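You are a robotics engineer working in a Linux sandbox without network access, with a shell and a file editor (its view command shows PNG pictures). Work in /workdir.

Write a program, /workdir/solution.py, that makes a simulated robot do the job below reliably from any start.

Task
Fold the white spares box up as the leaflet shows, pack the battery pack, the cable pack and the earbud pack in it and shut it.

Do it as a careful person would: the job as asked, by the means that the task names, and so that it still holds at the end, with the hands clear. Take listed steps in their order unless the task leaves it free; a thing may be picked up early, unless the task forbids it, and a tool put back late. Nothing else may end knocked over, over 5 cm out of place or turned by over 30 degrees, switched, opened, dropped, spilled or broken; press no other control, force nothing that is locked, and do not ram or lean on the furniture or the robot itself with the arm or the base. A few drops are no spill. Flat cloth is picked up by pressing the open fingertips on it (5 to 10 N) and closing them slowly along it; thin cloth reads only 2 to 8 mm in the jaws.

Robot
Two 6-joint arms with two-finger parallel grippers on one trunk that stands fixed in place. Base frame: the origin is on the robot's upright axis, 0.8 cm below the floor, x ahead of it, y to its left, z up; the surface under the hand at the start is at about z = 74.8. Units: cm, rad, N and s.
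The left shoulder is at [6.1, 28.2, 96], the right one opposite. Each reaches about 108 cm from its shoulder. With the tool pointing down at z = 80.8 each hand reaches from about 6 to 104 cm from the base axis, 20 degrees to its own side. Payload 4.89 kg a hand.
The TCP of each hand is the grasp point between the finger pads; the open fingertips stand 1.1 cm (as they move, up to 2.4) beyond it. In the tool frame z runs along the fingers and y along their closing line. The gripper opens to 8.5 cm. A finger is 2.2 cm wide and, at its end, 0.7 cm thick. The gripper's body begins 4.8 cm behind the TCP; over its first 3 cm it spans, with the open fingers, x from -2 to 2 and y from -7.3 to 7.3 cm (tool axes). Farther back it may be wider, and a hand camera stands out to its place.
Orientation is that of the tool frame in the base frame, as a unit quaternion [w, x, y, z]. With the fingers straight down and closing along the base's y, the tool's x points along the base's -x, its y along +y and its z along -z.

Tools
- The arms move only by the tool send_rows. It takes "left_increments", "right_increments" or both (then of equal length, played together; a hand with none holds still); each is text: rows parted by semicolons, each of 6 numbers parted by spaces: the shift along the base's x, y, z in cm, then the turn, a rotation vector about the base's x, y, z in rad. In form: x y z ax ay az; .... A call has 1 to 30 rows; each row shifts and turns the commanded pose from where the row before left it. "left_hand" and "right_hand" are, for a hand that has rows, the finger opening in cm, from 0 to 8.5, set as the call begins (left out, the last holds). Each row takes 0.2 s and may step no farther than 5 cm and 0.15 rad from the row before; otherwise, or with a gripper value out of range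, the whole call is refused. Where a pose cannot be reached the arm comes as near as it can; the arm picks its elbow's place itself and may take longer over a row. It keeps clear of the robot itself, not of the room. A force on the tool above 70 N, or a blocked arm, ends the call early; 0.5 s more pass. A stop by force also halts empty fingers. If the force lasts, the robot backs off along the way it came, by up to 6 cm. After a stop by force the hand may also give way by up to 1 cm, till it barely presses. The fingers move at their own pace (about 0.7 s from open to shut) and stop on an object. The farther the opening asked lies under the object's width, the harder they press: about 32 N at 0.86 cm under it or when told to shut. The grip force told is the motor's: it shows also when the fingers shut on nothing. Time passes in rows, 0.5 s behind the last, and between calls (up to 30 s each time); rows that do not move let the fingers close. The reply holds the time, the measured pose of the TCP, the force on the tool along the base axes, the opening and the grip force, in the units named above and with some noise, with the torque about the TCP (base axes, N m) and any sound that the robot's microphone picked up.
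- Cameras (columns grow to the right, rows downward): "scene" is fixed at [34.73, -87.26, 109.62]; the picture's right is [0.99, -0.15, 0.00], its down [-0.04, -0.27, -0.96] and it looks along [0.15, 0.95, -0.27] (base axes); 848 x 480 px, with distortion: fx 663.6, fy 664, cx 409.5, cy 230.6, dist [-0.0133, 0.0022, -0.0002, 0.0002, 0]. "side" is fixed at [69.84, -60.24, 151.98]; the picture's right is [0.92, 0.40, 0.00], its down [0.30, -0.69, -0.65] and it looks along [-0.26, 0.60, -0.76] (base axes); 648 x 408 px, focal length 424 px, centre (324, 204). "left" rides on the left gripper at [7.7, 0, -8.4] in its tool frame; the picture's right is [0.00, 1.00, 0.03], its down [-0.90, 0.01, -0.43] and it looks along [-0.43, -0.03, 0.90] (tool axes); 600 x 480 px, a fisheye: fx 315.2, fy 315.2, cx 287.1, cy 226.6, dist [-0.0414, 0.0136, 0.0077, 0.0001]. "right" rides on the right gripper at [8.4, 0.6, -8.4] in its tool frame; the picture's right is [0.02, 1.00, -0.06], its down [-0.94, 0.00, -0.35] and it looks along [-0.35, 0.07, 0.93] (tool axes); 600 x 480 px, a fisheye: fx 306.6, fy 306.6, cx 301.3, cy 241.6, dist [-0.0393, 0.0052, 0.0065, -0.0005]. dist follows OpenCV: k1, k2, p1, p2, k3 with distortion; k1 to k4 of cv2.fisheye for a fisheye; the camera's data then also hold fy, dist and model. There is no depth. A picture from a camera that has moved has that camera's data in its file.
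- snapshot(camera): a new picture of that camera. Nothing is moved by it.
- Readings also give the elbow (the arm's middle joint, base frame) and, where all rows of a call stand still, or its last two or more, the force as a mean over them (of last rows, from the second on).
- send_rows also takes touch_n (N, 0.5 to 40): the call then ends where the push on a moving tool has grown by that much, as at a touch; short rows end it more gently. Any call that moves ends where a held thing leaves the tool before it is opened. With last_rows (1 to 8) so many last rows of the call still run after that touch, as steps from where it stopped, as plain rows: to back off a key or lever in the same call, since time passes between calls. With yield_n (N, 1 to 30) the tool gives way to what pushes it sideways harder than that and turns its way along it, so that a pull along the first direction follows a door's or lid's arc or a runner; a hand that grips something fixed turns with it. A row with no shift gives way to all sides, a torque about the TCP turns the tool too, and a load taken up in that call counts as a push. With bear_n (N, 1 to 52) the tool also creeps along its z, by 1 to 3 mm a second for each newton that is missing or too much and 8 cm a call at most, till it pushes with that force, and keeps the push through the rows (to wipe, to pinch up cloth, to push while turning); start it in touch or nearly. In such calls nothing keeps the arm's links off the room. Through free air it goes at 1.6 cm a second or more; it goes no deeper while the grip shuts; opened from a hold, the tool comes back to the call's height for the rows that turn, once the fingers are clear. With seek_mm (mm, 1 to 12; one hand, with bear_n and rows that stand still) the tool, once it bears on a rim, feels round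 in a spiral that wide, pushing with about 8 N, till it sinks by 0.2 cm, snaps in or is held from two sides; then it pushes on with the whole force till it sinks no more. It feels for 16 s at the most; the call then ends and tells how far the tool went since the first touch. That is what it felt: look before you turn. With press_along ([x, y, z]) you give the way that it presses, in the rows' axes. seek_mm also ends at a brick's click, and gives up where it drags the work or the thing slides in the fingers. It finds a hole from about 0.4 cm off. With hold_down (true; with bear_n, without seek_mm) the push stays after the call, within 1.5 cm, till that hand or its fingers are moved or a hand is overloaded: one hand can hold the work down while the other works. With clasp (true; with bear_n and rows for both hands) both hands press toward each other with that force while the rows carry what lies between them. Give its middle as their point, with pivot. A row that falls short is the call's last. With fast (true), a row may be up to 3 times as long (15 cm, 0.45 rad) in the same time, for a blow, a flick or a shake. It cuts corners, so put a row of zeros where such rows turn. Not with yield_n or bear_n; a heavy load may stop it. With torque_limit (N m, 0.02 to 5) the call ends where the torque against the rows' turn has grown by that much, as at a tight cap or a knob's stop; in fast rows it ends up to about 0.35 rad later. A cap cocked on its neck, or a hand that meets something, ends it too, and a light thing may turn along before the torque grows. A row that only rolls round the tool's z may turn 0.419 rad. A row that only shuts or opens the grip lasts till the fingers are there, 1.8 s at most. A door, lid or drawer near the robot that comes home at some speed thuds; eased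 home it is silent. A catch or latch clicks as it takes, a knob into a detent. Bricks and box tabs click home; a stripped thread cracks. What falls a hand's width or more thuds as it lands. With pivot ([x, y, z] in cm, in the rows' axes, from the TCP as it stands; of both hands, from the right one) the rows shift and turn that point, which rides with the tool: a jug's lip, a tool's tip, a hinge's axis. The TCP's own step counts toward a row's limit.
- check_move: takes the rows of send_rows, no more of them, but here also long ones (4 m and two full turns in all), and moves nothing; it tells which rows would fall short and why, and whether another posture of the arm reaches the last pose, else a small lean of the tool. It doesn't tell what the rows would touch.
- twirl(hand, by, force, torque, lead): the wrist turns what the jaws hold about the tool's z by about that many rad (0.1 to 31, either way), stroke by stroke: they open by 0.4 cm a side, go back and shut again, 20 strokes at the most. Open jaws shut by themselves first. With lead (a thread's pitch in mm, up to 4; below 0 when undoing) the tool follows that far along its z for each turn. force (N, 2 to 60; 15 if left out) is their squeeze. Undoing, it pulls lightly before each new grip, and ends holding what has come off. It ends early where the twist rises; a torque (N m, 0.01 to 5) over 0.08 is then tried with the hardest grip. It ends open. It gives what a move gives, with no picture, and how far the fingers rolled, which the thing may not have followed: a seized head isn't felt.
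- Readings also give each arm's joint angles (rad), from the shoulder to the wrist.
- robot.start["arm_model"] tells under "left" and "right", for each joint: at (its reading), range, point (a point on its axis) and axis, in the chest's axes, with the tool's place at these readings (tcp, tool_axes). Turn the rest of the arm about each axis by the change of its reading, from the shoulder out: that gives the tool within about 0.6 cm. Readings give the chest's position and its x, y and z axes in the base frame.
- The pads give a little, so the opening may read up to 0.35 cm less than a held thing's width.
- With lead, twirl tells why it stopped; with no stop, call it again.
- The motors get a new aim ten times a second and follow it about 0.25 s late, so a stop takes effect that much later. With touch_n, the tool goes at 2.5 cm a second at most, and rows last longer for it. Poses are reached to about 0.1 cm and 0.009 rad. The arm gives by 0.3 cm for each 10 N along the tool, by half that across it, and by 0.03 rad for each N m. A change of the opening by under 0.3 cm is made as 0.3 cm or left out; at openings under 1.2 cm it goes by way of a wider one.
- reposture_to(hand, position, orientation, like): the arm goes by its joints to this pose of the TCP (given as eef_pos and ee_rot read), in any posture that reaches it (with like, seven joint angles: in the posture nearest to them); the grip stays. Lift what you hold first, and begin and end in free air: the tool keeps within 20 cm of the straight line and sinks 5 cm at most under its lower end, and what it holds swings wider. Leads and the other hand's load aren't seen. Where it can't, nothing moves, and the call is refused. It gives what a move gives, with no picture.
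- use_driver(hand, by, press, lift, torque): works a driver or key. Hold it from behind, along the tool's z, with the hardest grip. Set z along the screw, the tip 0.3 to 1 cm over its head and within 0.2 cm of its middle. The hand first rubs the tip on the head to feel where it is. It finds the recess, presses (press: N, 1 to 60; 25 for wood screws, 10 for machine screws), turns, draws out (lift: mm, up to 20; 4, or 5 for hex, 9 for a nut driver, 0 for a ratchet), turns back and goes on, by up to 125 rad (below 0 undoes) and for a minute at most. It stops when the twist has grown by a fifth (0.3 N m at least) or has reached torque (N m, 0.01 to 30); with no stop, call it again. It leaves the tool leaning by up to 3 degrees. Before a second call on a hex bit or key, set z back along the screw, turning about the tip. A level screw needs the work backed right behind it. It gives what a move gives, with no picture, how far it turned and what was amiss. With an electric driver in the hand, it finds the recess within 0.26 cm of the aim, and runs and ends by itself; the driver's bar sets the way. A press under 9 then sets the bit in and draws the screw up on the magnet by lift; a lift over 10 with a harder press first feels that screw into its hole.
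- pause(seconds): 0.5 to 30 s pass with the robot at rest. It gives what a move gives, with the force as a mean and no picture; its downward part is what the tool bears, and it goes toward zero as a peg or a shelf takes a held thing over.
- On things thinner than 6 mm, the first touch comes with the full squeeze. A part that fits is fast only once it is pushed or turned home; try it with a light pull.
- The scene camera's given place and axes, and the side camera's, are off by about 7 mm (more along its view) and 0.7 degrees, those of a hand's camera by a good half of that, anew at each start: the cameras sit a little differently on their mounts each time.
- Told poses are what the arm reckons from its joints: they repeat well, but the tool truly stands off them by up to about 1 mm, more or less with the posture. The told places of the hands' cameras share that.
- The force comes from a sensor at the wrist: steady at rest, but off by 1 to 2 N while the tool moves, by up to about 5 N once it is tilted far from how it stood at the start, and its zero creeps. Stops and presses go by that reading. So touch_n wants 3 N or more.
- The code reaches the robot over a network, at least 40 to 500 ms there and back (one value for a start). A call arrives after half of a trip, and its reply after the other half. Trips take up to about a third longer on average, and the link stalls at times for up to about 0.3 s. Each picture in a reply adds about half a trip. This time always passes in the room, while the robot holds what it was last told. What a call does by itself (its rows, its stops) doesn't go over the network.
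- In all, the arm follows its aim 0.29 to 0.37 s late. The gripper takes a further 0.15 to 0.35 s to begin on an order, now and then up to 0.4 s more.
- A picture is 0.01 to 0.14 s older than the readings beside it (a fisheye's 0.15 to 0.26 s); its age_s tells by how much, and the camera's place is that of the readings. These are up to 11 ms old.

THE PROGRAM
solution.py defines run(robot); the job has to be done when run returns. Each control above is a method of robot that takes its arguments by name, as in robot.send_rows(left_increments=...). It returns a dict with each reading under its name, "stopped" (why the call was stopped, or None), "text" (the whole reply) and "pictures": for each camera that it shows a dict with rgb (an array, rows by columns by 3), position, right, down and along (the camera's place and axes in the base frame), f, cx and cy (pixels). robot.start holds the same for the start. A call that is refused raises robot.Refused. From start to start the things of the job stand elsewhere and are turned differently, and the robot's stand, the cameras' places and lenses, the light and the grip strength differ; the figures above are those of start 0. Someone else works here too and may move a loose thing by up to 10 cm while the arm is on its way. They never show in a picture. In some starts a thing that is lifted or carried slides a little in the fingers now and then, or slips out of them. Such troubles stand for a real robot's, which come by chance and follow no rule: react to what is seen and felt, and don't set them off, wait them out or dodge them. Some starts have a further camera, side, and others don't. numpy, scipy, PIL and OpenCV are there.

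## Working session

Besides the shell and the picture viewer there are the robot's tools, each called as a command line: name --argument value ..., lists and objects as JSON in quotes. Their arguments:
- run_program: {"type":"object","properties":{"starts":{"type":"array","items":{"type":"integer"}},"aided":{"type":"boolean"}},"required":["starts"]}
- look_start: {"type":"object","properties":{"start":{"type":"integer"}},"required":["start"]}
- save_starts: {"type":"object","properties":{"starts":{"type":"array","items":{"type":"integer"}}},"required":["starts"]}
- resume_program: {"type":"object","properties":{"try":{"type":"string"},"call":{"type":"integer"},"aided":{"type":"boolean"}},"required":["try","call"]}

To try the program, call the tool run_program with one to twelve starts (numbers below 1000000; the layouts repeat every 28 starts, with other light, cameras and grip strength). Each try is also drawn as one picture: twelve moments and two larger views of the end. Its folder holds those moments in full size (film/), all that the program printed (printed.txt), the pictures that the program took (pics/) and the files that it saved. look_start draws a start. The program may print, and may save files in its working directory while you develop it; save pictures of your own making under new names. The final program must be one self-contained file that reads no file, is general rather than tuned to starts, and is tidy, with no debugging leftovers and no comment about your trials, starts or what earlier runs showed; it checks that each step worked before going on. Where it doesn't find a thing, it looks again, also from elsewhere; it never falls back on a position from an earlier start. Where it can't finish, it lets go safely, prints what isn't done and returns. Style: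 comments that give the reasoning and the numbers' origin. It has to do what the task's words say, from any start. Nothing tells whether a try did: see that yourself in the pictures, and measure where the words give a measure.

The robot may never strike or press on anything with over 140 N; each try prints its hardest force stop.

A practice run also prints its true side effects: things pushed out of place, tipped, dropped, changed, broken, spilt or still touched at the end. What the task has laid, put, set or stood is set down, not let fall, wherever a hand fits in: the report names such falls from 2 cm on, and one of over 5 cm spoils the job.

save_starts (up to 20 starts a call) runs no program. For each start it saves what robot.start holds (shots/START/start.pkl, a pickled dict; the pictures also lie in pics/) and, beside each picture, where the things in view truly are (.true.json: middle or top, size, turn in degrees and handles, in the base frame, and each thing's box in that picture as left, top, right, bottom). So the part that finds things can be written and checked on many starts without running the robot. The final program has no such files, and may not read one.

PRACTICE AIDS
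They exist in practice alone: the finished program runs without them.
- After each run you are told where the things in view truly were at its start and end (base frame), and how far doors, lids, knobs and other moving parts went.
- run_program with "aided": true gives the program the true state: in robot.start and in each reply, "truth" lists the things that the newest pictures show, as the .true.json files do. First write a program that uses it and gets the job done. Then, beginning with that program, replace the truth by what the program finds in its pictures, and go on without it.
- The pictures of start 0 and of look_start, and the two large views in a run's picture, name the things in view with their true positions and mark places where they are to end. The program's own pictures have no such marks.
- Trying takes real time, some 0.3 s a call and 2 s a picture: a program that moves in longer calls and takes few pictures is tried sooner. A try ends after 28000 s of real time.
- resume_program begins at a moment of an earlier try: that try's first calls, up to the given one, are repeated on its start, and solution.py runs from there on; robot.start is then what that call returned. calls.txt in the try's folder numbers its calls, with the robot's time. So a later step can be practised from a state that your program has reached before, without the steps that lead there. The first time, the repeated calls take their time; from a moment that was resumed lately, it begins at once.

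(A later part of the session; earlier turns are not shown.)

```bash
cd /workdir && cat src/see.py src/table.py
```

```text
# ---------------------------------------------------------------- seeing

class View:
    """A picture of a hand's fisheye camera."""

    def __init__(self, hand, picture, tool, opening, mount):
        self.hand, self.picture, self.tool, self.opening = hand, picture, tool, opening
        self.mount = mount      # how the camera truly sits: shift (cm) and turn (degrees), own axes
        self.rgb = cv2.GaussianBlur(np.asarray(picture["rgb"], np.float32), (0, 0), 0.7)
        # White card is as bright in its weakest colour as in its strongest, in shade too; wood isn't.
        self.pale = self.rgb.min(axis=2) / (self.rgb.max(axis=2) + 10)
        self.logs = np.log(self.rgb + 8)        # differences of these don't depend on the light

    def project(self, points):
        c = self.picture
        ray = (points - c["position"]) @ np.array([c["right"], c["down"], c["along"]]).T - self.mount[:3]
        ray = ray @ Rotation.from_rotvec(np.radians(self.mount[3:])).as_matrix()
        across = np.hypot(ray[..., 0], ray[..., 1]) + 1e-9
        angle = np.arctan2(across, ray[..., 2])
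        scale = angle * np.polyval([*c["dist"][3::-1], 1], np.minimum(angle, 1.3) ** 2) / across
        return ray[..., :2] * scale[..., None] * (c["f"], c["fy"]) + (c["cx"] - 0.5, c["cy"] - 0.5)

    def shows(self, points):
        """Which points lie in the lit part of the picture and aren't behind the own fingers."""
        position, axes = self.tool
        eye, ray = (self.picture["position"] - position) @ axes, points - self.picture["position"]
        lit = ray @ self.picture["along"] > 0.6 * np.linalg.norm(ray, axis=-1)
        ray = ray @ axes
        # Where the line of sight crosses the plane of the fingers' near faces, in the tool frame:
        cross = eye + ray * ((1.1 - eye[0]) / np.minimum(ray[..., :1], -1e-6))
        hidden = ((cross[..., 2] < tip_length(self.opening) + 0.7)
                  & (abs(cross[..., 1]) > 0.36 * self.opening - 0.4)) | (cross[..., 2] < -4.5)
        pixel = self.project(points)
        return lit & ~hidden & (pixel > 4).all(-1) & (pixel < np.array(self.pale.shape[::-1]) - 5).all(-1)

    def sample(self, image, points):
        return pick(image, self.project(points))


def pick(image, pixels):
    return cv2.remap(image, pixels.astype(np.float32), None, cv2.INTER_LINEAR)


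class Grid:
    """A level square of points round a centre, on which pictures are laid out as maps."""

    def __init__(self, centre, reach, cell):
        steps = np.arange(-reach, reach + cell / 2, cell)
        self.cell, self.corner = cell, centre - reach * (X + Y)
        self.points = centre + steps[None, :, None] * X + steps[:, None, None] * Y

    def cells(self, points):
        return ((points - self.corner) / self.cell)[..., :2]

    def read(self, values, points):
        column, row = np.clip(np.round(self.cells(points)).astype(int), 0, len(values) - 1).T
        return values[row, column].T


def silhouette(pixels, shape):
    """The area that the panels cover, given their rims (as from card_rims) in pixels."""
    mask = np.zeros(shape, np.uint8)
    for name in PANELS:
        inner, outer = pixels[:, OWNER == name]
        for rim in (inner, (inner + outer) / 2, outer):
            cv2.fillPoly(mask, [np.round(rim * 16).astype(np.int32)], 1, shift=4)
    return mask


def search_box(view, box, reach, yaws):
    """Slide and turn the box's silhouette to where it is pale inside and not pale round it."""
    origin, eye = frame_of(box)[0], view.picture["position"]
    ground, stencil = Grid(origin, reach + 30, 0.5), Grid(origin, 30, 0.5)
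    pale = np.where(view.shows(ground.points), view.sample(view.pale, ground.points), np.float32(0.6))
    brush, found = cv2.getStructuringElement(cv2.MORPH_ELLIPSE, (7, 7)), []
    for yaw in yaws:
        rays = card_rims({**box, "yaw": yaw}) - eye
        mask = silhouette(stencil.cells(eye + rays * (origin[2] - eye[2]) / rays[..., 2:]),
                          stencil.points.shape[:2])
        inside, around = mask - cv2.erode(mask, brush), cv2.dilate(mask, brush) - mask
        template = (inside / inside.sum() - around / around.sum()).astype(np.float32)
        _, score, _, cell = cv2.minMaxLoc(cv2.matchTemplate(pale, template, cv2.TM_CCORR))
        x, y = origin[:2] + np.array(cell) * ground.cell - reach
        found.append((score, {**box, "x": x, "y": y, "yaw": yaw}))
    return max(found, key=lambda entry: entry[0])[1]


def outward_normals(rim):
    across = (np.roll(rim, -1, 0) - np.roll(rim, 1, 0))[:, ::-1] * (1, -1)
    across *= np.sign(np.sum(across * (rim - rim.mean(axis=0))))
    return across / (np.linalg.norm(across, axis=1, keepdims=True) + 1e-9)


def find_edges(view, box, reach):
    """Look across the expected silhouette, `reach` pixels either way, for the card's true edge.

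    Returns the rim points on the silhouette, their outward normals, the pixels where the edge
    was found, and whether it was clear there.
    """
    rims = card_rims(box)
    pixels = view.project(rims)
    normals = np.vstack([outward_normals(pixels[0, OWNER == name]) for name in PANELS])
    face, index = np.argmax((pixels * normals).sum(axis=2), axis=0), np.arange(len(OWNER))

    def across_edge(image, offsets):
        return pick(image, pixels[face, index, None] + normals[:, None] * np.array(offsets)[:, None])

    covered = across_edge(silhouette(pixels, view.pale.shape), [-3, 2, 4, 7]) > 0
    use = covered[:, 0] & ~covered[:, 1:].any(axis=1) & view.shows(rims[0])
    offsets = np.arange(-reach, reach + 0.1, 0.25)
    drop = across_edge(view.pale, offsets - 1.2) - across_edge(view.pale, offsets + 1.2)
    # Outer faces in shade take on the wood's colour, so a step in brightness counts as well.
    drop += 0.28 * abs(across_edge(view.logs, offsets - 1.2) - across_edge(view.logs, offsets + 1.2)).mean(axis=2)
    found = pixels[face, index] + normals * offsets[np.argmax(drop, axis=1), None]
    return (face[use], index[use]), normals[use], found[use], drop.max(axis=1)[use] > 0.08


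def fit_box(views, box, loose, mounts=()):
    """Fit the box to its edges in the views.

    `loose` tells for each entry of the box that may change by about how much. The given camera
    mounts are corrected as well, in place. Returns the box and the share of its silhouette that
    then lies on an edge.
    """
    # One more unknown takes up the blur, which makes all card look a little larger or smaller.
    expected = np.r_[[box.get(key, 0) for key in loose], 0, np.zeros(6 * len(mounts))]
    spread = np.r_[list(loose.values()), 1, np.full(6 * len(mounts), 0.4)]

    def adopt(values):
        for mount, part in zip(mounts, values[len(loose) + 1:].reshape(-1, 6)):
            mount[:] = part
        return {**box, **dict(zip(loose, values))}

    def misses(values, edges):
        rims = card_rims(adopt(values))
        return np.concatenate([np.where(clear, ((view.project(rims[which]) - found) * normals).sum(axis=1)
                                        + values[len(loose)], 9)
                               for view, (which, normals, found, clear) in zip(views, edges)])

    values = expected
    for reach in (14, 9, 5, 4):
        edges = [find_edges(view, adopt(values), reach) for view in views]
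        values = least_squares(lambda v: np.r_[np.arctan(misses(v, edges) * 2 / reach) * reach / 2,
                                               2 * (v - expected) / spread],
                               values, x_scale=spread, max_nfev=6).x
    return adopt(values), np.mean(np.r_[abs(misses(values, edges)) < 2, False])


def edge_contrast(views, box, names):
    """How clearly the pictures show edges where these panels' free edges would be, from 0 to 1."""
    rims, found = card_rims(box), [[0]]
    for name in names:
        _, crease, out, _ = PANELS[name]
        rim = rims[:, OWNER == name]
        free = (RIMS[name] - crease) @ out > 0.4
        for view in views:
            pixels = view.project(rim)
            across = 1.2 * outward_normals(pixels[0])
            change = np.linalg.norm(pick(view.logs, pixels + across) - pick(view.logs, pixels - across), axis=2)
            found.append(np.tanh(change / 0.3).mean(axis=0)[free & view.shows(rim[0])])
    return np.concatenate(found).mean()


def measure_fold(views, box, name, angles):
    """The angle at which a panel's edges are best seen. Cut edges are brown, so they show on card too."""
    return max(angles, key=lambda angle: edge_contrast(views, {**box, name: angle}, [name]))


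PACK_HUES = {"battery pack": 138, "cable pack": 20, "earbud pack": 268}     # green, orange, purple
PACK_H, PACK_WIDTHS, PACK_LENGTHS = 1.6, (3.8, 5.3), (4.9, 7.5)


def tint(logs):
    """Colour as a complex number: its angle is the hue, its size the saturation."""
    return logs @ np.exp(2j * np.pi * np.arange(3) / 3)


def disc(cells):
    return cv2.getStructuringElement(cv2.MORPH_ELLIPSE, (cells, cells))


def depth_in(mask, cell):
    """How far each cell lies inside the mask, in cm; below zero outside of it."""
    inside, outside = (cv2.distanceTransform(m.astype(np.uint8), cv2.DIST_L2, 5) for m in (mask, ~mask))
    return (inside - outside) * cell


def footprint(grid, box, eye=None):
    """The cells that the box covers, as seen from straight above or from that eye."""
    rims = card_rims(box)
    if eye is not None:
        rims = eye + (rims - eye) * (grid.corner[2] - eye[2]) / (rims - eye)[..., 2:]
    return silhouette(grid.cells(rims), grid.points.shape[:2]) > 0


class Table:
    """Where the table's top is free, and what stands in the way, from views of the flat blank."""

    def __init__(self, views, box):
        self.grid = grid = Grid(frame_of(box)[0] - HALF * Z, 64, 0.5)
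        blank = depth_in(footprint(grid, box), grid.cell)
        tints = np.array([tint(view.sample(view.logs, grid.points)) for view in views])
        shown = np.array([view.shows(grid.points) for view in views])
        self.white, self.wood = {}, {}
        for hand in HANDS:
            own = np.array([view.hand == hand for view in views])
            for colour, zone in ((self.white, blank > 1), (self.wood, (blank < -1.5) & (blank > -8))):
                seen = tints[own][shown[own] & zone]
                colour[hand] = np.median(seen.real) + 1j * np.median(seen.imag)
            tints[own] = (tints[own] - self.white[hand]) / (self.wood[hand] - self.white[hand])
        # Now card reads 0 and wood 1. Glare and lower furniture shift between views, so they vote.
        votes = (shown & (tints.real > 0.55) & (abs(tints.imag) < 0.25)).sum(axis=0)
        wood = cv2.morphologyEx(np.uint8(votes > np.maximum(1, 0.55 * shown.sum(axis=0))), cv2.MORPH_OPEN, disc(7))
        _, parts = cv2.connectedComponents(wood | (blank > -2))
        wood &= parts == parts[blank > 0][0]
        hull = cv2.fillConvexPoly(np.zeros_like(wood), cv2.convexHull(cv2.findNonZero(wood)), 1)
        # Closing gaps of 10 cm takes in the packs, but not the leaflet.
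        top = cv2.morphologyEx(wood | (hull & (blank > -1)), cv2.MORPH_CLOSE, disc(21)) > 0
        self.support = depth_in(top, grid.cell)
        # Card may hang over the near edge, as far as the robot's own bench, which ends at x = 15.
        before_edge = top.any(axis=1)[:, None] & (np.cumsum(top, axis=1) == 0) & (grid.points[..., 0] > 15)
        self.room = depth_in(top | before_edge, grid.cell)

    def support_at(self, points):
        return self.grid.read(self.support, points)

    def room_at(self, points):
        return self.grid.read(self.room, points)


def fit_pack(views, near):
    """The pack-sized rectangle with the clearest edges round `near`, a point on a pack's top.

    Returns a dict: its middle, the direction `across` it, width, length, and the contrast of
    its faintest edge.
    """
    steps = np.arange(-6, 6.01, 0.125)
    span = steps[None, :] - steps[:, None]

    def best_pair(middle, along, beside, sizes):
        low, high = 0, 0
        points = middle + steps[None, :, None] * along + steps[abs(steps) < 1.9, None, None] * beside
        for view in views:
            # Opening wipes out the lines of white print, which are under 1.5 cm high.
            plain = cv2.morphologyEx(view.sample(view.logs, points), cv2.MORPH_OPEN, disc(13))
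            profile = np.linalg.norm(np.gradient(plain.mean(axis=0), steps, axis=0), axis=1)
            # A face that is turned to the camera also shows its foot, nearer to the camera.
            eye = view.picture["position"] - middle
            foot = steps + (eye @ along - steps) * PACK_H / (eye[2] + PACK_H)
            low += np.sqrt(profile * np.interp(np.minimum(steps, foot), steps, profile)) / len(views)
            high += np.sqrt(profile * np.interp(np.maximum(steps, foot), steps, profile)) / len(views)
        pairs = np.outer(low, high) * (span > sizes[0]) * (span < sizes[1])
        i, j = np.unravel_index(np.argmax(pairs), pairs.shape)
        return along * (steps[i] + steps[j]) / 2, span[i, j], [low[i], high[j]]

    def rectangle(middle, yaw):
        across, along = swing(X, Y, yaw), swing(Y, -X, yaw)
        aside, width, sides = best_pair(middle, across, along, PACK_WIDTHS)
        ahead, length, ends = best_pair(middle + aside, along, across, PACK_LENGTHS)
        return dict(middle=middle + aside + ahead, yaw=yaw, across=across, width=width, length=length,
                    contrast=min(sides + ends), score=np.prod(sides + ends))

    pack = dict(middle=near, yaw=0)
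    for turns in (np.arange(0, 180, 10), np.arange(-8, 9, 2)):
        pack = max((rectangle(pack["middle"], pack["yaw"] + by) for by in turns), key=lambda p: p["score"])
    return pack


def pack_rim(pack):
    corners = np.array(whole([(0.5, -0.5), (0.5, 0.5)])) * (pack["width"], pack["length"])
    return pack["middle"] + rim_points(corners) @ turn(Z, pack["yaw"]).T


def in_tray(box, points, eye):
    """Which of these points, at a pack's height, lie in the box and are seen over its walls."""
    at_rim = points + (eye - points) * (WALL_H - PACK_H) / (eye - points)[..., 2:]
    return np.all([(abs(in_box(box, p)[..., :2]) < (9.3, 4.3)).all(axis=-1) for p in (points, at_rim)], axis=0)


def find_packs(views, table, box):
    """The packs that lie on the table or in the box in these views, by name."""
    grid = Grid(table.grid.points.mean(axis=(0, 1)) + PACK_H * Z, 64, 0.5)
    signs, shown = [], []
    for view in views:
        logs, eye = view.sample(view.logs, grid.points), view.picture["position"]
        inside = in_tray(box, grid.points, eye)
        beside = (depth_in(footprint(grid, box, eye), grid.cell) < -0.8) & (table.support > 1)
        # The orange pack can have much the wood's colour, so fine white print counts as well.
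        ground = np.where(inside, table.white[view.hand], table.wood[view.hand])
        signs.append(np.minimum(abs(tint(logs) - ground), 0.3)
                     + 2 * np.minimum(cv2.morphologyEx(logs[..., 1], cv2.MORPH_TOPHAT, disc(5)), 0.3))
        shown.append(view.shows(grid.points) & (inside | beside))
    sign = np.ma.median(np.ma.array(signs, mask=~np.array(shown)), axis=0).filled(0)
    sign = cv2.blur(sign, (9, 9)) * (table.support > 2.5) * np.any(shown, axis=0)
    packs = {}
    for _ in range(8):
        peak = np.unravel_index(np.argmax(sign), sign.shape)
        if sign[peak] < 0.05:
            break
        own = [view for view, seen in zip(views, shown) if seen[peak]]
        sign[np.linalg.norm(grid.points - grid.points[peak], axis=2) < 4.5] = 0
        near = grid.points[peak]
        pack = fit_pack(own, near + 2 * HALF * Z * in_tray(box, near, near + Z))
        face = Grid(pack["middle"], 1.5, 0.25).points
        colour = np.mean([tint(view.sample(view.logs, face)).mean() - table.white[view.hand] for view in own])
        name = max(PACK_HUES, key=lambda n: np.cos(np.angle(colour) - np.radians(PACK_HUES[n])))
        if abs(colour) > 0.2 and pack["contrast"] > packs.get(name, {"contrast": 0.3})["contrast"]:
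            packs[name] = {**pack, "colour": colour}
    return packs


def find_patch(view, table, box, near, colour):
    """The middle and size of the largest patch of a pack's colour round that point of the box frame."""
    points = Grid(near, 6, 0.2).points
    seen, white = tint(view.sample(view.logs, in_base(box, points))), table.white[view.hand]
    mask = np.uint8(abs(seen - white - colour) < np.minimum(abs(seen - white), abs(seen - table.wood[view.hand])))
    mask = cv2.morphologyEx(cv2.morphologyEx(mask, cv2.MORPH_CLOSE, disc(3)), cv2.MORPH_OPEN, disc(5))
    _, parts = cv2.connectedComponents(mask)
    patch = points[parts == np.argmax(np.bincount(parts.ravel(), mask.ravel()))]
    return (patch.min(axis=0) + patch.max(axis=0)) / 2, np.ptp(patch, axis=0)
```

```bash
cd /workdir && cat src/place.py
```

```text
# ---------------------------------------------------------------- the workplace

OUTLINE = cv2.convexHull(np.vstack(list(RIMS.values()))[:, :2].astype(np.float32))
OUTLINE_POINTS = rim_points(OUTLINE[:, 0], 3)


def gap_to_blank(box, point):
    return -cv2.pointPolygonTest(OUTLINE, tuple(map(float, in_box(box, point)[:2])), True)


def leaning(hand, degrees=0):
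    """Tool axes in the box frame: fingers down, the body and camera toward the hand's own side."""
    out = X * SIGN[hand]
    return tool_axes(-swing(Z, out, degrees), out)


class Workplace:
    """Knows where the box, the packs and the free table are, and moves the hands among them."""

    def __init__(self, robot):
        self.arms = Arms(robot)
        self.mounts = {hand: np.zeros(6) for hand in HANDS}
        self.box = dict(x=55, y=0, z=74.5, yaw=-90)     # just the middle of the space to search
        self.table, self.packs, self.views = None, {}, []
        self.loads = {}         # for a hand that has taken a pack, that pack's size between the jaws

    # ---- moving

    def at(self, point, axes, on_tool=TIP):
        """The pose that puts a point of the tool on a point of the box frame."""
        R = frame_of(self.box)[1] @ axes
        return in_base(self.box, point) - R @ on_tool, R

    def where(self, hand, on_tool=TIP):
        p, R = self.arms.aim[hand]
        return in_box(self.box, p + R @ on_tool)

    def felt(self, hand):
        return self.arms.force(hand) @ frame_of(self.box)[1]

    def travel(self, goals, height=10, grip=None):
        """Up till the fingertips are `height` over the table, across, and down to the goals."""
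        def raised(p, R):
            return p + Z * max(0, self.box["z"] + height - (p + R @ TIP)[2]), R

        up = {hand: raised(*self.arms.aim[hand]) for hand in goals}
        if any(self.where(hand)[2] < height - 0.5 for hand in goals):
            self.arms.follow([up])
        over, halfway = {hand: raised(*goals[hand]) for hand in goals}, {}
        for hand in goals:
            # The shortest turn may lead past the wrist's stop; this pose picks the way round.
            (p0, R0), (p1, R1) = up[hand], over[hand]
            roll = wrist_roll(hand, p1, R1[:, 0]) - wrist_roll(hand, p0, R0[:, 0])
            by = roll + wrap(heading(R1[:, 0]) - heading(R0[:, 0]) - roll)
            halfway[hand] = (p0 + p1) / 2, turn(Z, by / 2) @ R0
        self.arms.follow([halfway, over], grip=grip)
        # The way down is felt, since things may have been moved after the last look.
        if any(over[hand][0][2] > goals[hand][0][2] + 0.1 for hand in goals):
            if self.arms.follow([goals], step=0.5, touch_n=8):
                raise Failed("something is in the hand's way")
        if self.arms.miss(goals) > 0.15:
            self.arms.make_good(goals)

    def park(self, hand):
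        """Out of the other hand's way."""
        place = vec(48, 0, self.box["z"] + 32) + 42 * OWN_SIDE[hand]
        if np.linalg.norm(place - self.arms.aim[hand][0]) > 1:
            self.travel({hand: (place, tool_axes(-Z, OWN_SIDE[hand]))}, height=17)

    def press_on(self, hand, spot, axes, newton):
        """Hold the card down there with the lowest corner of the shut fingertips."""
        corner = TIP - np.sign(np.round(axes[2], 3)) * (1.1, 0.7, 0)
        self.arms.ease(hand)
        self.travel({hand: self.at(spot + 2.5 * Z, axes, corner)}, grip=0)
        self.arms.move(hand, self.at(spot + 0.9 * Z, axes, corner))
        if not self.arms.touch(hand, -1.8 * Z, step=0.3):
            raise Failed("the card is not under the holding hand")
        self.arms.bear(hand, newton)

    # ---- looking

    def snap(self, *hands):
        self.arms.wait()        # pictures are older than the poses beside them
        return [View(hand, self.arms.ask("snapshot", camera=hand)["pictures"][hand], self.arms.pose(hand),
                     self.arms.opening(hand), self.mounts[hand]) for hand in hands]

    def look_from(self, middle, apart, height, cameras=OWN_SIDE):
        """Two views, from hands that hang open to the left and right of that place."""
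        for hand in HANDS:
            self.arms.ease(hand)
        middle = vec(*middle[:2], self.box["z"] + height)
        self.travel({hand: (middle + OWN_SIDE[hand] * apart / 2, tool_axes(-Z, cameras[hand]))
                     for hand in HANDS}, height=15, grip=8.5)
        return self.snap(*HANDS)

    def look_round(self):
        """Four views from above the leaflet's top, which cover the whole table."""
        return (self.look_from(42 * X, 40, 44, {hand: -X for hand in HANDS})
                + self.look_from(56 * X, 56, 42))

    def survey(self):
        """Find the flat blank, the table's height and extent, and the packs."""
        self.arms.follow([{hand: (p + vec(-4, 0, 8), R) for hand, (p, R) in self.arms.aim.items()}])
        loose = dict(x=3, y=3, yaw=10)
        for _ in range(3):
            views = self.look_round()
            guesses = [search_box(view, {**self.box, "x": 55, "y": 0}, 40, range(0, 360, 4)) for view in views]
            self.box, _ = max((fit_box(views, box, loose) for box in guesses), key=lambda fit: fit[1])
            # The blank's known outline, seen from six places, also shows how the cameras sit.
            views += self.look_from(in_base(self.box, MIDDLE), 30, 27)
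            self.box, share = fit_box(views, self.box, {**loose, "z": 1}, self.mounts.values())
            if share > 0.85:
                break
        else:
            raise Failed("the flat box is not to be found")
        # Its height they can't tell from their own; that is felt.
        hand = "left" if self.box["y"] > 0 else "right"
        self.park(OTHER[hand])
        self.travel({hand: (in_base(self.box, 5.5 * Z), tool_axes(-Z, OWN_SIDE[hand]))}, grip=0)
        if not self.arms.touch(hand, -6 * Z):
            raise Failed("the table is not where it was seen")
        self.box["z"] += self.where(hand)[2] - HALF
        self.arms.shift(hand, 8 * Z)
        self.box, _ = fit_box(views, self.box, loose, self.mounts.values())
        self.table = Table(views[:4], self.box)
        self.packs = find_packs(views, self.table, self.box)

    def locate(self, folds=(), *outcomes):
        """Look at the box, and measure its place and those folds' angles anew.

        Each outcome gives angles that the last step may have left it with. The one that is seen
        is taken, or none if the box looks as it did before.
        """
        # Sides, ears and wings stand upright over other card, so they hardly show in the silhouette.
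        by_edges = [name for name in folds if name.startswith(HANDS)]
        loose = {"x": 2, "y": 2, "yaw": 5, **{name: 20 for name in folds if name not in by_edges}}
        guesses = [{**self.box, **outcome} for outcome in (*outcomes, {})]
        yaws = self.box["yaw"] + np.arange(-44, 45, 4)
        for apart, height, enough in ((30, 27, 0.7), (30, 40, 0.75), (26, 30, 0.6)):
            views = self.views = self.look_from(in_base(self.box, MIDDLE), apart, height)
            fits = [fit_box(views, box, loose) for box in guesses]
            if max(share for _, share in fits) < 0.75:      # someone may have moved it
                fits += [fit_box(views, search_box(view, box, 14, yaws), loose)
                         for view in views for box in guesses]
            box, share = max(fits, key=lambda fit: fit[1])
            if share > enough:
                for name in by_edges:
                    box[name] = measure_fold(views, box, name, range(-60 if "ear" in name else 0, 111, 2))
                self.box = box
                return share
        raise Failed("the box is not to be found")

    def update_pack(self, name):
        """Take the pack's place from the last look at the box, or else search for it."""
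        self.packs.pop(name, None)
        self.packs.update(find_packs(self.views, self.table, self.box))
        if name not in self.packs:
            self.find_pack(name)

    def find_pack(self, name):
        for _ in range(2):
            self.packs.update(find_packs(self.look_round(), self.table, self.box))
            if name in self.packs:
                return
        raise Failed("the %s is not to be found" % name)

    # ---- handling packs

    CARRY = 4.8         # a carried pack's height: just over the box's walls, in case it slips out
    PACK_TCP = 2.5      # the TCP over a held pack's bottom: the fingertips end 0.4 above that

    def hand_for(self, point):
        """The hand on that side of the box, unless its elbow would have to fold too tightly."""
        hand = "left" if point[1] > in_base(self.box, MIDDLE)[1] else "right"
        return hand if np.linalg.norm(from_shoulder(hand, point)) > 29 else OTHER[hand]

    def over_pack(self, pack, side, height):
        """The pose that high over the grip on a pack, with the camera to that side."""
        bottom = self.box["z"] + (HALF if in_tray(self.box, pack["middle"], pack["middle"] + Z) else -HALF)
        return vec(*pack["middle"][:2], bottom + self.PACK_TCP + height), tool_axes(-Z, side)

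    def best_grip(self, hand, name, pack):
        """The side for the camera, the pack's size between the jaws, and the room beside each finger."""
        card = card_rims(self.box)[0]
        things = np.vstack([card[card[:, 2] > self.box["z"] + 0.5], [self.table.grid.corner]]
                           + [pack_rim(other) for key, other in self.packs.items() if key != name])
        heights, grips = things[:, 2] - self.box["z"], []
        for quarter in range(4):
            side, size = turn(Z, 90 * quarter) @ pack["across"], pack["width" if quarter % 2 else "length"]
            ahead, aside, _ = ((things - pack["middle"]) @ tool_axes(-Z, side)).T
            # The fingers' links spread out from 5 cm up, and the camera hangs 9 cm up.
            spread = np.where(heights < 5, size / 2 + 0.6 + 0.1 * heights, 7.3)
            room = np.where(abs(ahead) < 1.4, abs(aside) - spread, 2).min()
            camera, roll = pack["middle"] + 8 * side, abs(wrist_roll(hand, pack["middle"], side))
            camera_room = min(self.table.room_at(camera) - 2,
                              np.where(heights > 8, np.hypot(ahead - 7, aside) - 6, 0).min(),
                              np.hypot(camera[0] - 6, abs(camera[1]) - 30) - 22)      # from either shoulder
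            drawback = (roll + 5000 * (roll > 155) - 30 * camera_room + 1000 * (size > pack["width"])
                        + 3000 * np.clip(0.5 - room, 0, 1))
            grips.append((drawback, side, size, np.clip(room / 2, 0.35, 1)))
        return min(grips, key=lambda grip: grip[0])[1:]

    def holds_pack(self, hand):
        """Slack jaws close little by little, so as not to crush a carton, till they press or prove empty."""
        arms = self.arms
        while hand in self.loads and arms.reply[hand + "_grip_force"] < 9:
            if arms.grip[hand] < self.loads[hand] - 1.3:
                del self.loads[hand]
            else:
                arms.set_grip(hand, min(arms.grip[hand], self.loads[hand] + 0.7) - 0.37)
        return hand in self.loads

    def look_at_pack(self, name):
        """Find the pack with a hand that hangs right over it. Returns that hand."""
        for _ in range(5):
            if name not in self.packs:
                self.find_pack(name)
            known = self.packs.pop(name)
            hand = self.hand_for(known["middle"])
            self.park(OTHER[hand])
            self.travel({hand: self.over_pack(known, self.best_grip(hand, name, known)[0], 6)}, height=15, grip=8.5)
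            pack = find_packs(self.snap(hand), self.table, self.box).get(name)
            if pack:
                self.packs[name] = pack
                if np.linalg.norm(pack["middle"] - known["middle"]) < 2:
                    return hand
        raise Failed("the %s is not where it was seen" % name)

    def pick_up(self, hand, name):
        """Take the pack that the hand has just looked at. Tells whether it is held across its width."""
        arms, pack = self.arms, self.packs[name]
        side, size, room = self.best_grip(hand, name, pack)
        turning = side @ arms.aim[hand][1][:, 0] < 0.9
        self.travel({hand: self.over_pack(pack, side, 6)}, height=15 if turning else 0, grip=min(8.5, size + 2 * room))
        if arms.touch(hand, -6 * Z, newton=5, step=0.5):
            arms.shift(hand, 0.6 * Z)       # the fingers grow longer as they close
        self.loads[hand] = size
        if not self.holds_pack(hand):
            raise Failed("it is no longer there")
        self.loads[hand] = arms.opening(hand) + 0.1     # the pads give a little
        arms.shift(hand, self.CARRY * Z, step=1.2)
        if not self.holds_pack(hand):
            raise Failed("it has slipped out")
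        return size == pack["width"]

    def set_down(self, hand, highest=np.inf):
        """Lower the held pack till it stands, and let go unless it stands higher than that."""
        arms = self.arms
        if not self.holds_pack(hand):
            raise Failed("it has slipped out")
        arms.touch(hand, (self.PACK_TCP - 0.4 - self.where(hand, 0 * Z)[2]) * Z, step=0.3)
        if self.where(hand, 0 * Z)[2] - self.PACK_TCP > highest:
            return False
        arms.set_grip(hand, min(8.5, self.loads.pop(hand) + 0.6))
        arms.shift(hand, 5 * Z, step=1)
        return True

    def let_go(self):
        """After trouble: put down or release what the hands hold, and lift them clear."""
        arms = self.arms
        for hand in HANDS:
            if self.holds_pack(hand):
                self.set_down(hand)
            elif 0.15 < arms.opening(hand) < 5:
                arms.set_grip(hand, 5)
        for hand in sorted(HANDS, key=lambda h: h in arms.bearing):     # the holding hand goes last
            arms.ease(hand)
            arms.shift(hand, max(0, 16 - self.where(hand)[2]) * Z, step=1.5)

    def carry_aside(self, hand, name, is_free):
        """Take the pack just lifted to the nearest place of the table that `is_free` and has room for a hand."""
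        pack, table = self.packs[name], self.table
        places = table.grid.points[::4, ::4][((table.support > 6) & (table.room > 9))[::4, ::4]] + PACK_H * Z
        for place in sorted(places, key=lambda p: np.linalg.norm(p - pack["middle"])):
            if (is_free(place) and 32 < np.linalg.norm(from_shoulder(hand, place)) < 78
                    and all(np.linalg.norm(place - p["middle"]) > 11 for p in self.packs.values() if p is not pack)):
                self.arms.shift(hand, place - pack["middle"], step=2)
                pack["middle"] = place
                return
```

```bash
cd /workdir && sed -n 1,330p src/fold.py
```

```text
# ---------------------------------------------------------------- the job

def upright_fingers(out, camera_out=True):
    """Shut upright fingers whose narrow side faces a panel's edge, and that side's tip."""
    return (tool_axes(-Z, out), NAIL) if camera_out else (tool_axes(-Z, -out), TIP + 1.1 * X)


def on_front(wall, top, inner, r):
    """The point `r` along the inner wall's outer face, with the front's three folds at these angles."""
    return (-WALL_Y * Y + WALL_H * swing(-Y, Z, wall) + TOP_W * swing(-Y, Z, wall + top)
            + r * swing(-Y, Z, wall + top + inner) - HALF * swing(Z, Y, wall + top + inner))


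def on_lid(wall, lid, r):
    """The point `r` along the lid's outer face, with the back wall and lid at these angles."""
    return WALL_Y * Y + WALL_H * swing(Y, Z, wall) + r * swing(Y, Z, wall + lid) - HALF * swing(Z, -Y, wall + lid)


def on_flap(lid, flap, r):
    """The same for the flap, with the back wall upright."""
    return (WALL_Y * Y + WALL_H * Z + LID_D * swing(Z, -Y, lid) + r * swing(Z, -Y, lid + flap)
            + HALF * swing(Y, Z, lid + flap))


def slot_middle(slot, width):
    """The packs lie side by side, within 8.5 cm of the middle, which leaves room for the lid's wings."""
    return vec(slot * (8.4 - width / 2), 0.2, 0)


TRAY = {"front wall": 89, "wall top": 88, "inner wall": 90,
        **{side + part: 89 for side in HANDS for part in (" side", " front ear", " back ear")}}
SHUT = {"back wall": 87, "lid": 94, "flap": 86}
ON_LID, ON_FLOOR = {"floor": 42, "back wall": 0}, {"floor": 0, "back wall": 40}      # its two ways to rest
WRIST = 26.6        # from the fingertips back to the wrist's middle
FLOOR_HOLD = tool_axes(-(Z + 0.36 * Y - 0.25 * X), -Y)
BACKING = tool_axes(-(Z - 0.6 * X + 0.6 * Y), -X)

FRONT_HOLD = tool_axes(-(Z - 0.55 * X - 0.22 * Y), -Y)

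# What each part of the work needs, in the box frame: points that must be on the table, points
# that must be clear of the leaflet, and the fingertips' most awkward poses.
WORK = {}
WORK["front"] = {
    "on table": vec((-16, -7, 0), (16, -7, 0), (-8, 18, 0), (8, 18, 0)),
    "clear": np.vstack([OUTLINE_POINTS, 23 * X, -23 * X]),
    "left": [(vec(-5.5, 3, 10), FLOOR_HOLD)],
    "right": [(vec(3, -12.5, 8), tool_axes(-swing(Z, -Y, 40), X)), (vec(3, -12.5, 3.5), tool_axes(-swing(Z, -Y, 40), X)),
              (vec(3, -6, 4), tool_axes(-swing(Z, -Y, 56), X))],
}
WORK["leaves"] = {
    "on table": vec((-10, -2, 0), (10, -2, 0), (-12, 20, 0), (12, 20, 0)),
    "clear": vec((-22, 15, 0), (22, 15, 0), (-8, 23, 0), (8, 23, 0), (2, 25.5, 0)),
    "left": [(vec(-14, 16, 10), leaning("left"))],
    "right": [(vec(2, 25.5, 10), tool_axes(-Z, -Y))],
}
WORK["lid"] = {
    "on table": vec((-10, -6, 0), (10, -6, 0), (-10, 6, 0), (10, 6, 0)),
    "clear": vec((-17, 15, 0), (0, 23, 0)),
    "left": [(vec(0, 7.5, 3), BACKING)],
    "right": [(vec(0, 14.5, 16), turn(X, -5) @ leaning("right"))],
}


class Job(Workplace):
    """A crease springs back by half its angle, 70 to 80 degrees at most, so most are overfolded."""

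    def __init__(self, robot):
        super().__init__(robot)
        self.places = {}            # where the box is to lie for each part of the work
        self.handle = None          # the side by which it is slid
        self.packed = {}            # the slots of the packs in the box: -1, 0 or 1 from left to right

    def attempt(self, what, action):
        """Tells whether the action ran through."""
        try:
            action()
            return True
        except Failed as trouble:
            print("Trouble with the %s: %s" % (what, trouble))
            self.let_go()
            return False

    def achieve(self, work, action, least, *outcomes, confirmed=lambda: True):
        """Act and look, till the folds in `least` stand at those angles or more."""
        for _ in range(4):
            if work:
                self.make_room(work)
            self.attempt(" and ".join(least), action)
            self.locate(least, *outcomes)
            if all(self.box[name] >= least[name] for name in least) and confirmed():
                return
            self.packs.update(find_packs(self.views, self.table, self.box))     # one may be in the way now
            self.clear_packs(self.box)
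        raise Failed("the %s would not stay folded" % " and ".join(least))

    # ---- single panels

    def peel(self, hand, hinge, out, length, degrees, camera_out=True):
        """Lift a panel that lies flat on the table. Returns the crease's point as it was felt.

        No finger gets under flat card, so the fingers press on its cut edge with about 13 N and
        take it up by friction. That is barely enough; rocking them from corner to corner first
        walks the edge up the pad, till the push itself helps to raise the panel.
        """
        arms, (axes, nail) = self.arms, upright_fingers(out, camera_out)
        own_side = OWN_SIDE[hand] @ frame_of(self.box)[1]
        toward_robot = -X @ frame_of(self.box)[1]
        way = -np.sign(np.cross(Z, out) @ (own_side + 0.5 * toward_robot))     # away from the other hand

        def cocked(yaw, roll):
            return turn(Z, way * yaw) @ turn(out, way * roll) @ axes

        def push_back():
            return (self.felt(hand) - zero) @ out

        def press(point, axes, newton, steps):
            """Go on from that point till the edge pushes back so hard; the blank creeps meanwhile."""
            arms.move(hand, self.at(point, axes, nail), step=0.2)
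            for _ in range(steps):
                if abs(newton - push_back()) < 2.5:
                    break
                point = point - out * np.clip((newton - push_back()) * arms.GIVE, -0.25, 0.25)
                arms.move(hand, self.at(point, axes, nail), step=0.2)
            return point

        beside = hinge + out * (length + 0.7)
        self.travel({hand: self.at(beside + 2.5 * Z, cocked(8, 0), nail)}, grip=0)
        zero = self.felt(hand)
        for depth in (0.55, 0.2, 0.55):
            arms.move(hand, self.at(beside + 0.5 * Z, cocked(8, 0), nail))
            if arms.touch(hand, -1.1 * Z, step=0.15):
                # The tips must slide on the table: a millimetre higher they ride over the card.
                arms.shift(hand, -0.07 * Z)
            else:
                # Past the table's edge the card may duck away, so they go lower, if there is room.
                arms.move(hand, self.at(beside - depth * Z, cocked(8, 0), nail))
            if self.where(hand, nail)[2] > 0.02:
                raise Failed("its edge is not where it was seen")
            edge = press(self.where(hand, nail) - 0.9 * out, cocked(8, 0), 11, 6) + 0.25 * out + 0.07 * Z
            arms.move(hand, *[self.at(edge - bite * out + rise * Z, cocked(yaw, roll), nail)
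                              for yaw, roll, bite, rise in (
                                  (8, 5, 0.3, 0.08), (8, 10, 0.3, 0.17), *[(8, 15, 0.3, 0.25)] * 2,
                                  (3, 15, 0.35, 0.25), (-3, 15, 0.35, 0.25), (-8, 15, 0.3, 0.25),
                                  (-8, 8, 0.35, 0.2), (-8, 0, 0.4, 0.15))], step=0.1)
            if push_back() > 3.5:
                centre = press(edge - 0.5 * out + 0.2 * Z, axes, 15, 4) - out * length - 0.2 * Z
                arms.move(hand, *[self.at(centre + length * swing(out, Z, a), axes, nail)
                                  for a in np.linspace(12 / length, degrees, 7)], step=0.2)
                if push_back() > 2.5:       # so it has come along
                    return centre + 15 * arms.GIVE * out + HALF * Z
            arms.shift(hand, 0.5 * Z)
            arms.move(hand, self.at(beside + (length + 0.5) * Z, cocked(8, 0), nail))
        raise Failed("it would not lift")

    def fold_leaf(self, name, hand, anchor, hinge, length, degrees):
        """Fold a panel by that much and let it spring back, while the other hand holds the anchor."""
        arms, out, axes = self.arms, PANELS[name][2], frame_of(self.box)[1]
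        # The wrist can't turn the camera to the far side. And where the hands would stand one
        # behind the other, they are set a little apart.
        camera_out = (axes @ out)[0] < 0.7
        own_side = OWN_SIDE[hand] @ axes
        aside = (own_side - out * (own_side @ out)) * (0.8 if name == "flap" else 1)
        hinge = hinge + 2.5 * aside
        fingers = upright_fingers(out, camera_out)

        def against(angle):
            up = swing(out, Z, angle)
            return self.at(hinge + length * up - HALF * swing(Z, -out, angle) - 0.15 * out
                           - 0.85 * (Z if angle < 90 else up), *fingers)

        self.press_on(OTHER[hand], anchor - 2 * out - 3.5 * aside,
                      tool_axes(-swing(Z, -own_side, 33), -own_side), 42)
        if self.box.get(name, 0) < 30:
            hinge = self.peel(hand, hinge, out, length, 50 if name == "flap" else 30, camera_out)
        else:
            self.travel({hand: against(30)}, grip=0)
        arms.move(hand, *[against(a) for a in np.linspace(75 if name == "flap" else 48, min(degrees, 166), 12)], step=0.4)
        for angle in range(171, degrees + 1, 5):        # the last bit may bind
            if np.linalg.norm(arms.force(hand)) < 33:
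                arms.move(hand, against(angle), step=0.2)
        arms.move(hand, *[against(a) for a in np.linspace(degrees - 30, min(degrees / 2, 90) - 25, 4)], step=1)

    def fold_side(self, side, hand, work=None):
        # Overfolding the side bends its ears outward, against the flat walls.
        name, hinge = side + " side", SIGN[side] * SIDE_X * X
        self.achieve(work, lambda: self.fold_leaf(name, hand, 0 * X, hinge, WALL_H, 176),
                     {name: 76}, {name: 89, side + " front ear": -41, side + " back ear": -41})

    # ---- bringing the blank round

    def lack(self, box, work):
        """By how many cm that place for the box lacks table, room or reach for that work."""
        support = self.table.support_at(in_base(box, WORK[work]["on table"])).min()
        room = self.table.room_at(in_base(box, WORK[work]["clear"])).min()
        lack = max(0, 2 - support) + max(0, 2 - room)
        for hand in HANDS:
            wrists = in_base(box, [tip - WRIST * axes[:, 2] for tip, axes in WORK[work][hand]])
            # An arm is stretched at 90 cm, and its wrist meets the trunk at x = 10.
            farthest = max(np.linalg.norm(from_shoulder(hand, wrist)) for wrist in wrists)
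            lack += max(0, 12 - wrists[:, 0].min(), farthest - 87)
        return lack

    def in_reach(self, box, work):
        return all(self.arms.can_reach(hand, [(in_base(box, tip - axes @ TIP), frame_of(box)[1] @ axes)
                                              for tip, axes in WORK[work][hand]]) for hand in HANDS[::-1])

    def choose_place(self, work):
        """Where the box can lie for that work, and best for the later parts too."""
        def cost(box):
            later = list(WORK)[list(WORK).index(work) + 1:]
            in_the_way = sum(gap_to_blank(box, pack["middle"]) < 7.5 for pack in self.packs.values())
            # The front strip's end is hard to lift where it lies right at the table's edge.
            at_edge = max(0, 2.5 - abs(self.table.support_at(in_base(box, -14 * Y)))) * (work == "front")
            return (10 * self.lack(box, work) + sum(self.lack(box, part) for part in later) + 3 * in_the_way + at_edge
                    + 0.1 * abs(box["x"] - 54) + 0.3 * abs(box["y"]) + 0.2 * abs(box["yaw"] + 95))

        if work != "front" and self.lack(self.box, work) < 0.7 and self.in_reach(self.box, work):
            return dict(self.box)
        # The front is toward the robot; at other angles the two wrists come too near each other.
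        places = [{**self.box, "x": x, "y": y, "yaw": yaw} for x in range(34, 76) for y in range(-15, 13, 3)
                  for yaw in range(-109, -87 if work == "front" else -73, 7)]
        for box in sorted(places, key=cost)[:200]:
            if self.in_reach(box, work):
                return box
        raise Failed("there is no place in reach to fold the box")

    def slide_path(self, goal):
        """The blank's places on its way there: turning about its middle, and off the leaflet."""
        start, end = in_base(self.box, MIDDLE), in_base(goal, MIDDLE)
        by, path = wrap(goal["yaw"] - self.box["yaw"]), []
        for share in np.arange(1, 16) / 16:
            yaw = self.box["yaw"] + share * by
            x, y, _ = start + share * (end - start) - turn(Z, yaw) @ MIDDLE
            options = [{**goal, "x": x - back, "y": y, "yaw": yaw} for back in (0, 1, -1, 2, -2, 3, -3, 4, 5, 6)]
            path.append(max(options, key=lambda b: min(2, self.table.room_at(in_base(b, OUTLINE_POINTS)).min())))
        return path + [{**goal, "yaw": self.box["yaw"] + by}]

    def clear_packs(self, goal):
        """Put aside the packs that the sliding blank or the folding hands would meet."""
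        path = self.slide_path(goal)

        def is_free(place, extra=1.5):
            return (gap_to_blank(goal, place) >= 7.5 + extra
                    and all(gap_to_blank(box, place) > 5 + extra for box in [self.box] + path))

        def move(name):
            hand = self.look_at_pack(name)
            self.pick_up(hand, name)
            self.carry_aside(hand, name, is_free)
            self.set_down(hand)

        for name in PACK_HUES:
            if name not in self.packs:
                self.find_pack(name)
            for _ in range(3):
                if name not in self.packed and not is_free(self.packs[name]["middle"], 0):
                    self.attempt(name, lambda: move(name))
                    self.locate()
                    self.update_pack(name)

    def handiest_side(self):
        """The side, and the hand for it, that has most room beside it where the blank lies now."""
        def room(side):
            spot = in_base(self.box, 16 * SIGN[side] * X)
            return min(self.table.support_at(spot) + 1, self.table.room_at(spot) - 3,
                       *[np.linalg.norm(spot - pack["middle"]) - 6 for pack in self.packs.values()])

        side = max(HANDS, key=room)
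        return side, "left" if (frame_of(self.box)[1] @ X)[1] * SIGN[side] > 0 else "right"

    def slide(self, path):
        """Take the box by its raised side and slide it along these places."""
        arms, handle = self.arms, vec(SIGN[self.handle] * (SIDE_X + 0.1), 0, 2.2 if self.packed else 1.3)
        halfway = path[len(path) // 2]
        spot = in_base(halfway, handle)
        hand = "left" if spot[1] > 0 else "right"
        axes = tool_axes(-Z, min((Y, -Y), key=lambda v: abs(wrist_roll(hand, spot, frame_of(halfway)[1] @ v))))
        self.park(OTHER[hand])
        self.travel({hand: self.at(handle, axes)}, height=14, grip=4.5)
        arms.set_grip(hand, 0)
        if arms.opening(hand) > 0.15:
            arms.move(hand, *[(in_base(box, handle + 0.1 * Z + TIP), frame_of(box)[1] @ axes) for box in path],
                      step=1.2)
            self.box.update({key: path[-1][key] for key in ("x", "y", "yaw")})
        arms.set_grip(hand, 4.5)

    def make_room(self, work):
        """See to it that the box lies where that work can be done, also if someone has moved it."""
        if work not in self.places:
            self.places[work] = self.choose_place(work)
        goal = self.places[work]
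        for _ in range(6):
            by = abs(wrap(goal["yaw"] - self.box["yaw"]))
            if by < 5 and np.hypot(goal["x"] - self.box["x"], goal["y"] - self.box["y"]) < 1.3:
                return
            self.rock("floor", "back wall")
            self.clear_packs(goal)
            path = self.slide_path(goal)
            self.attempt("box", lambda: self.slide(path if by < 110 else path[:len(path) // 2]))    # the wrist's range
            self.locate()
        raise Failed("the box would not slide to its working place")

    def raise_sides(self):
        """Leaflet, picture 2. The first side then is the handle by which the blank is brought round."""
        self.places["front"] = self.choose_place("front")
        self.locate()
        self.clear_packs(self.places["front"])
        self.handle, hand = self.handiest_side()
        self.fold_side(self.handle, hand)
        self.fold_side(OTHER[self.handle], OTHER[self.handle], "front")

    # ---- ears and front

    def sweep_ear(self, hand, name):
        """Shut fingers sweep the ear round; it comes back to about square.

        They push low down, far out and at first slowly: else the side gives way instead, and the
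        ear's lower corner digs into the wall beneath it.
        """
        out, end = X * SIGN[hand], PANELS[name][2]

        def spot(angle, height=0.55):
            return self.at(out * SIDE_X + end * EAR_Y + height * Z + 4.2 * swing(end, -out, angle), leaning(hand))

        # Overfolding the side has bent its ears outward by about 45 degrees. A front ear must
        # stay short of square, to lie close to the front wall.
        self.travel({hand: spot(-110)}, height=6, grip=0)
        for angles, step in (((-90, -70), 0.7), (range(-55, 21, 15), 0.22),
```

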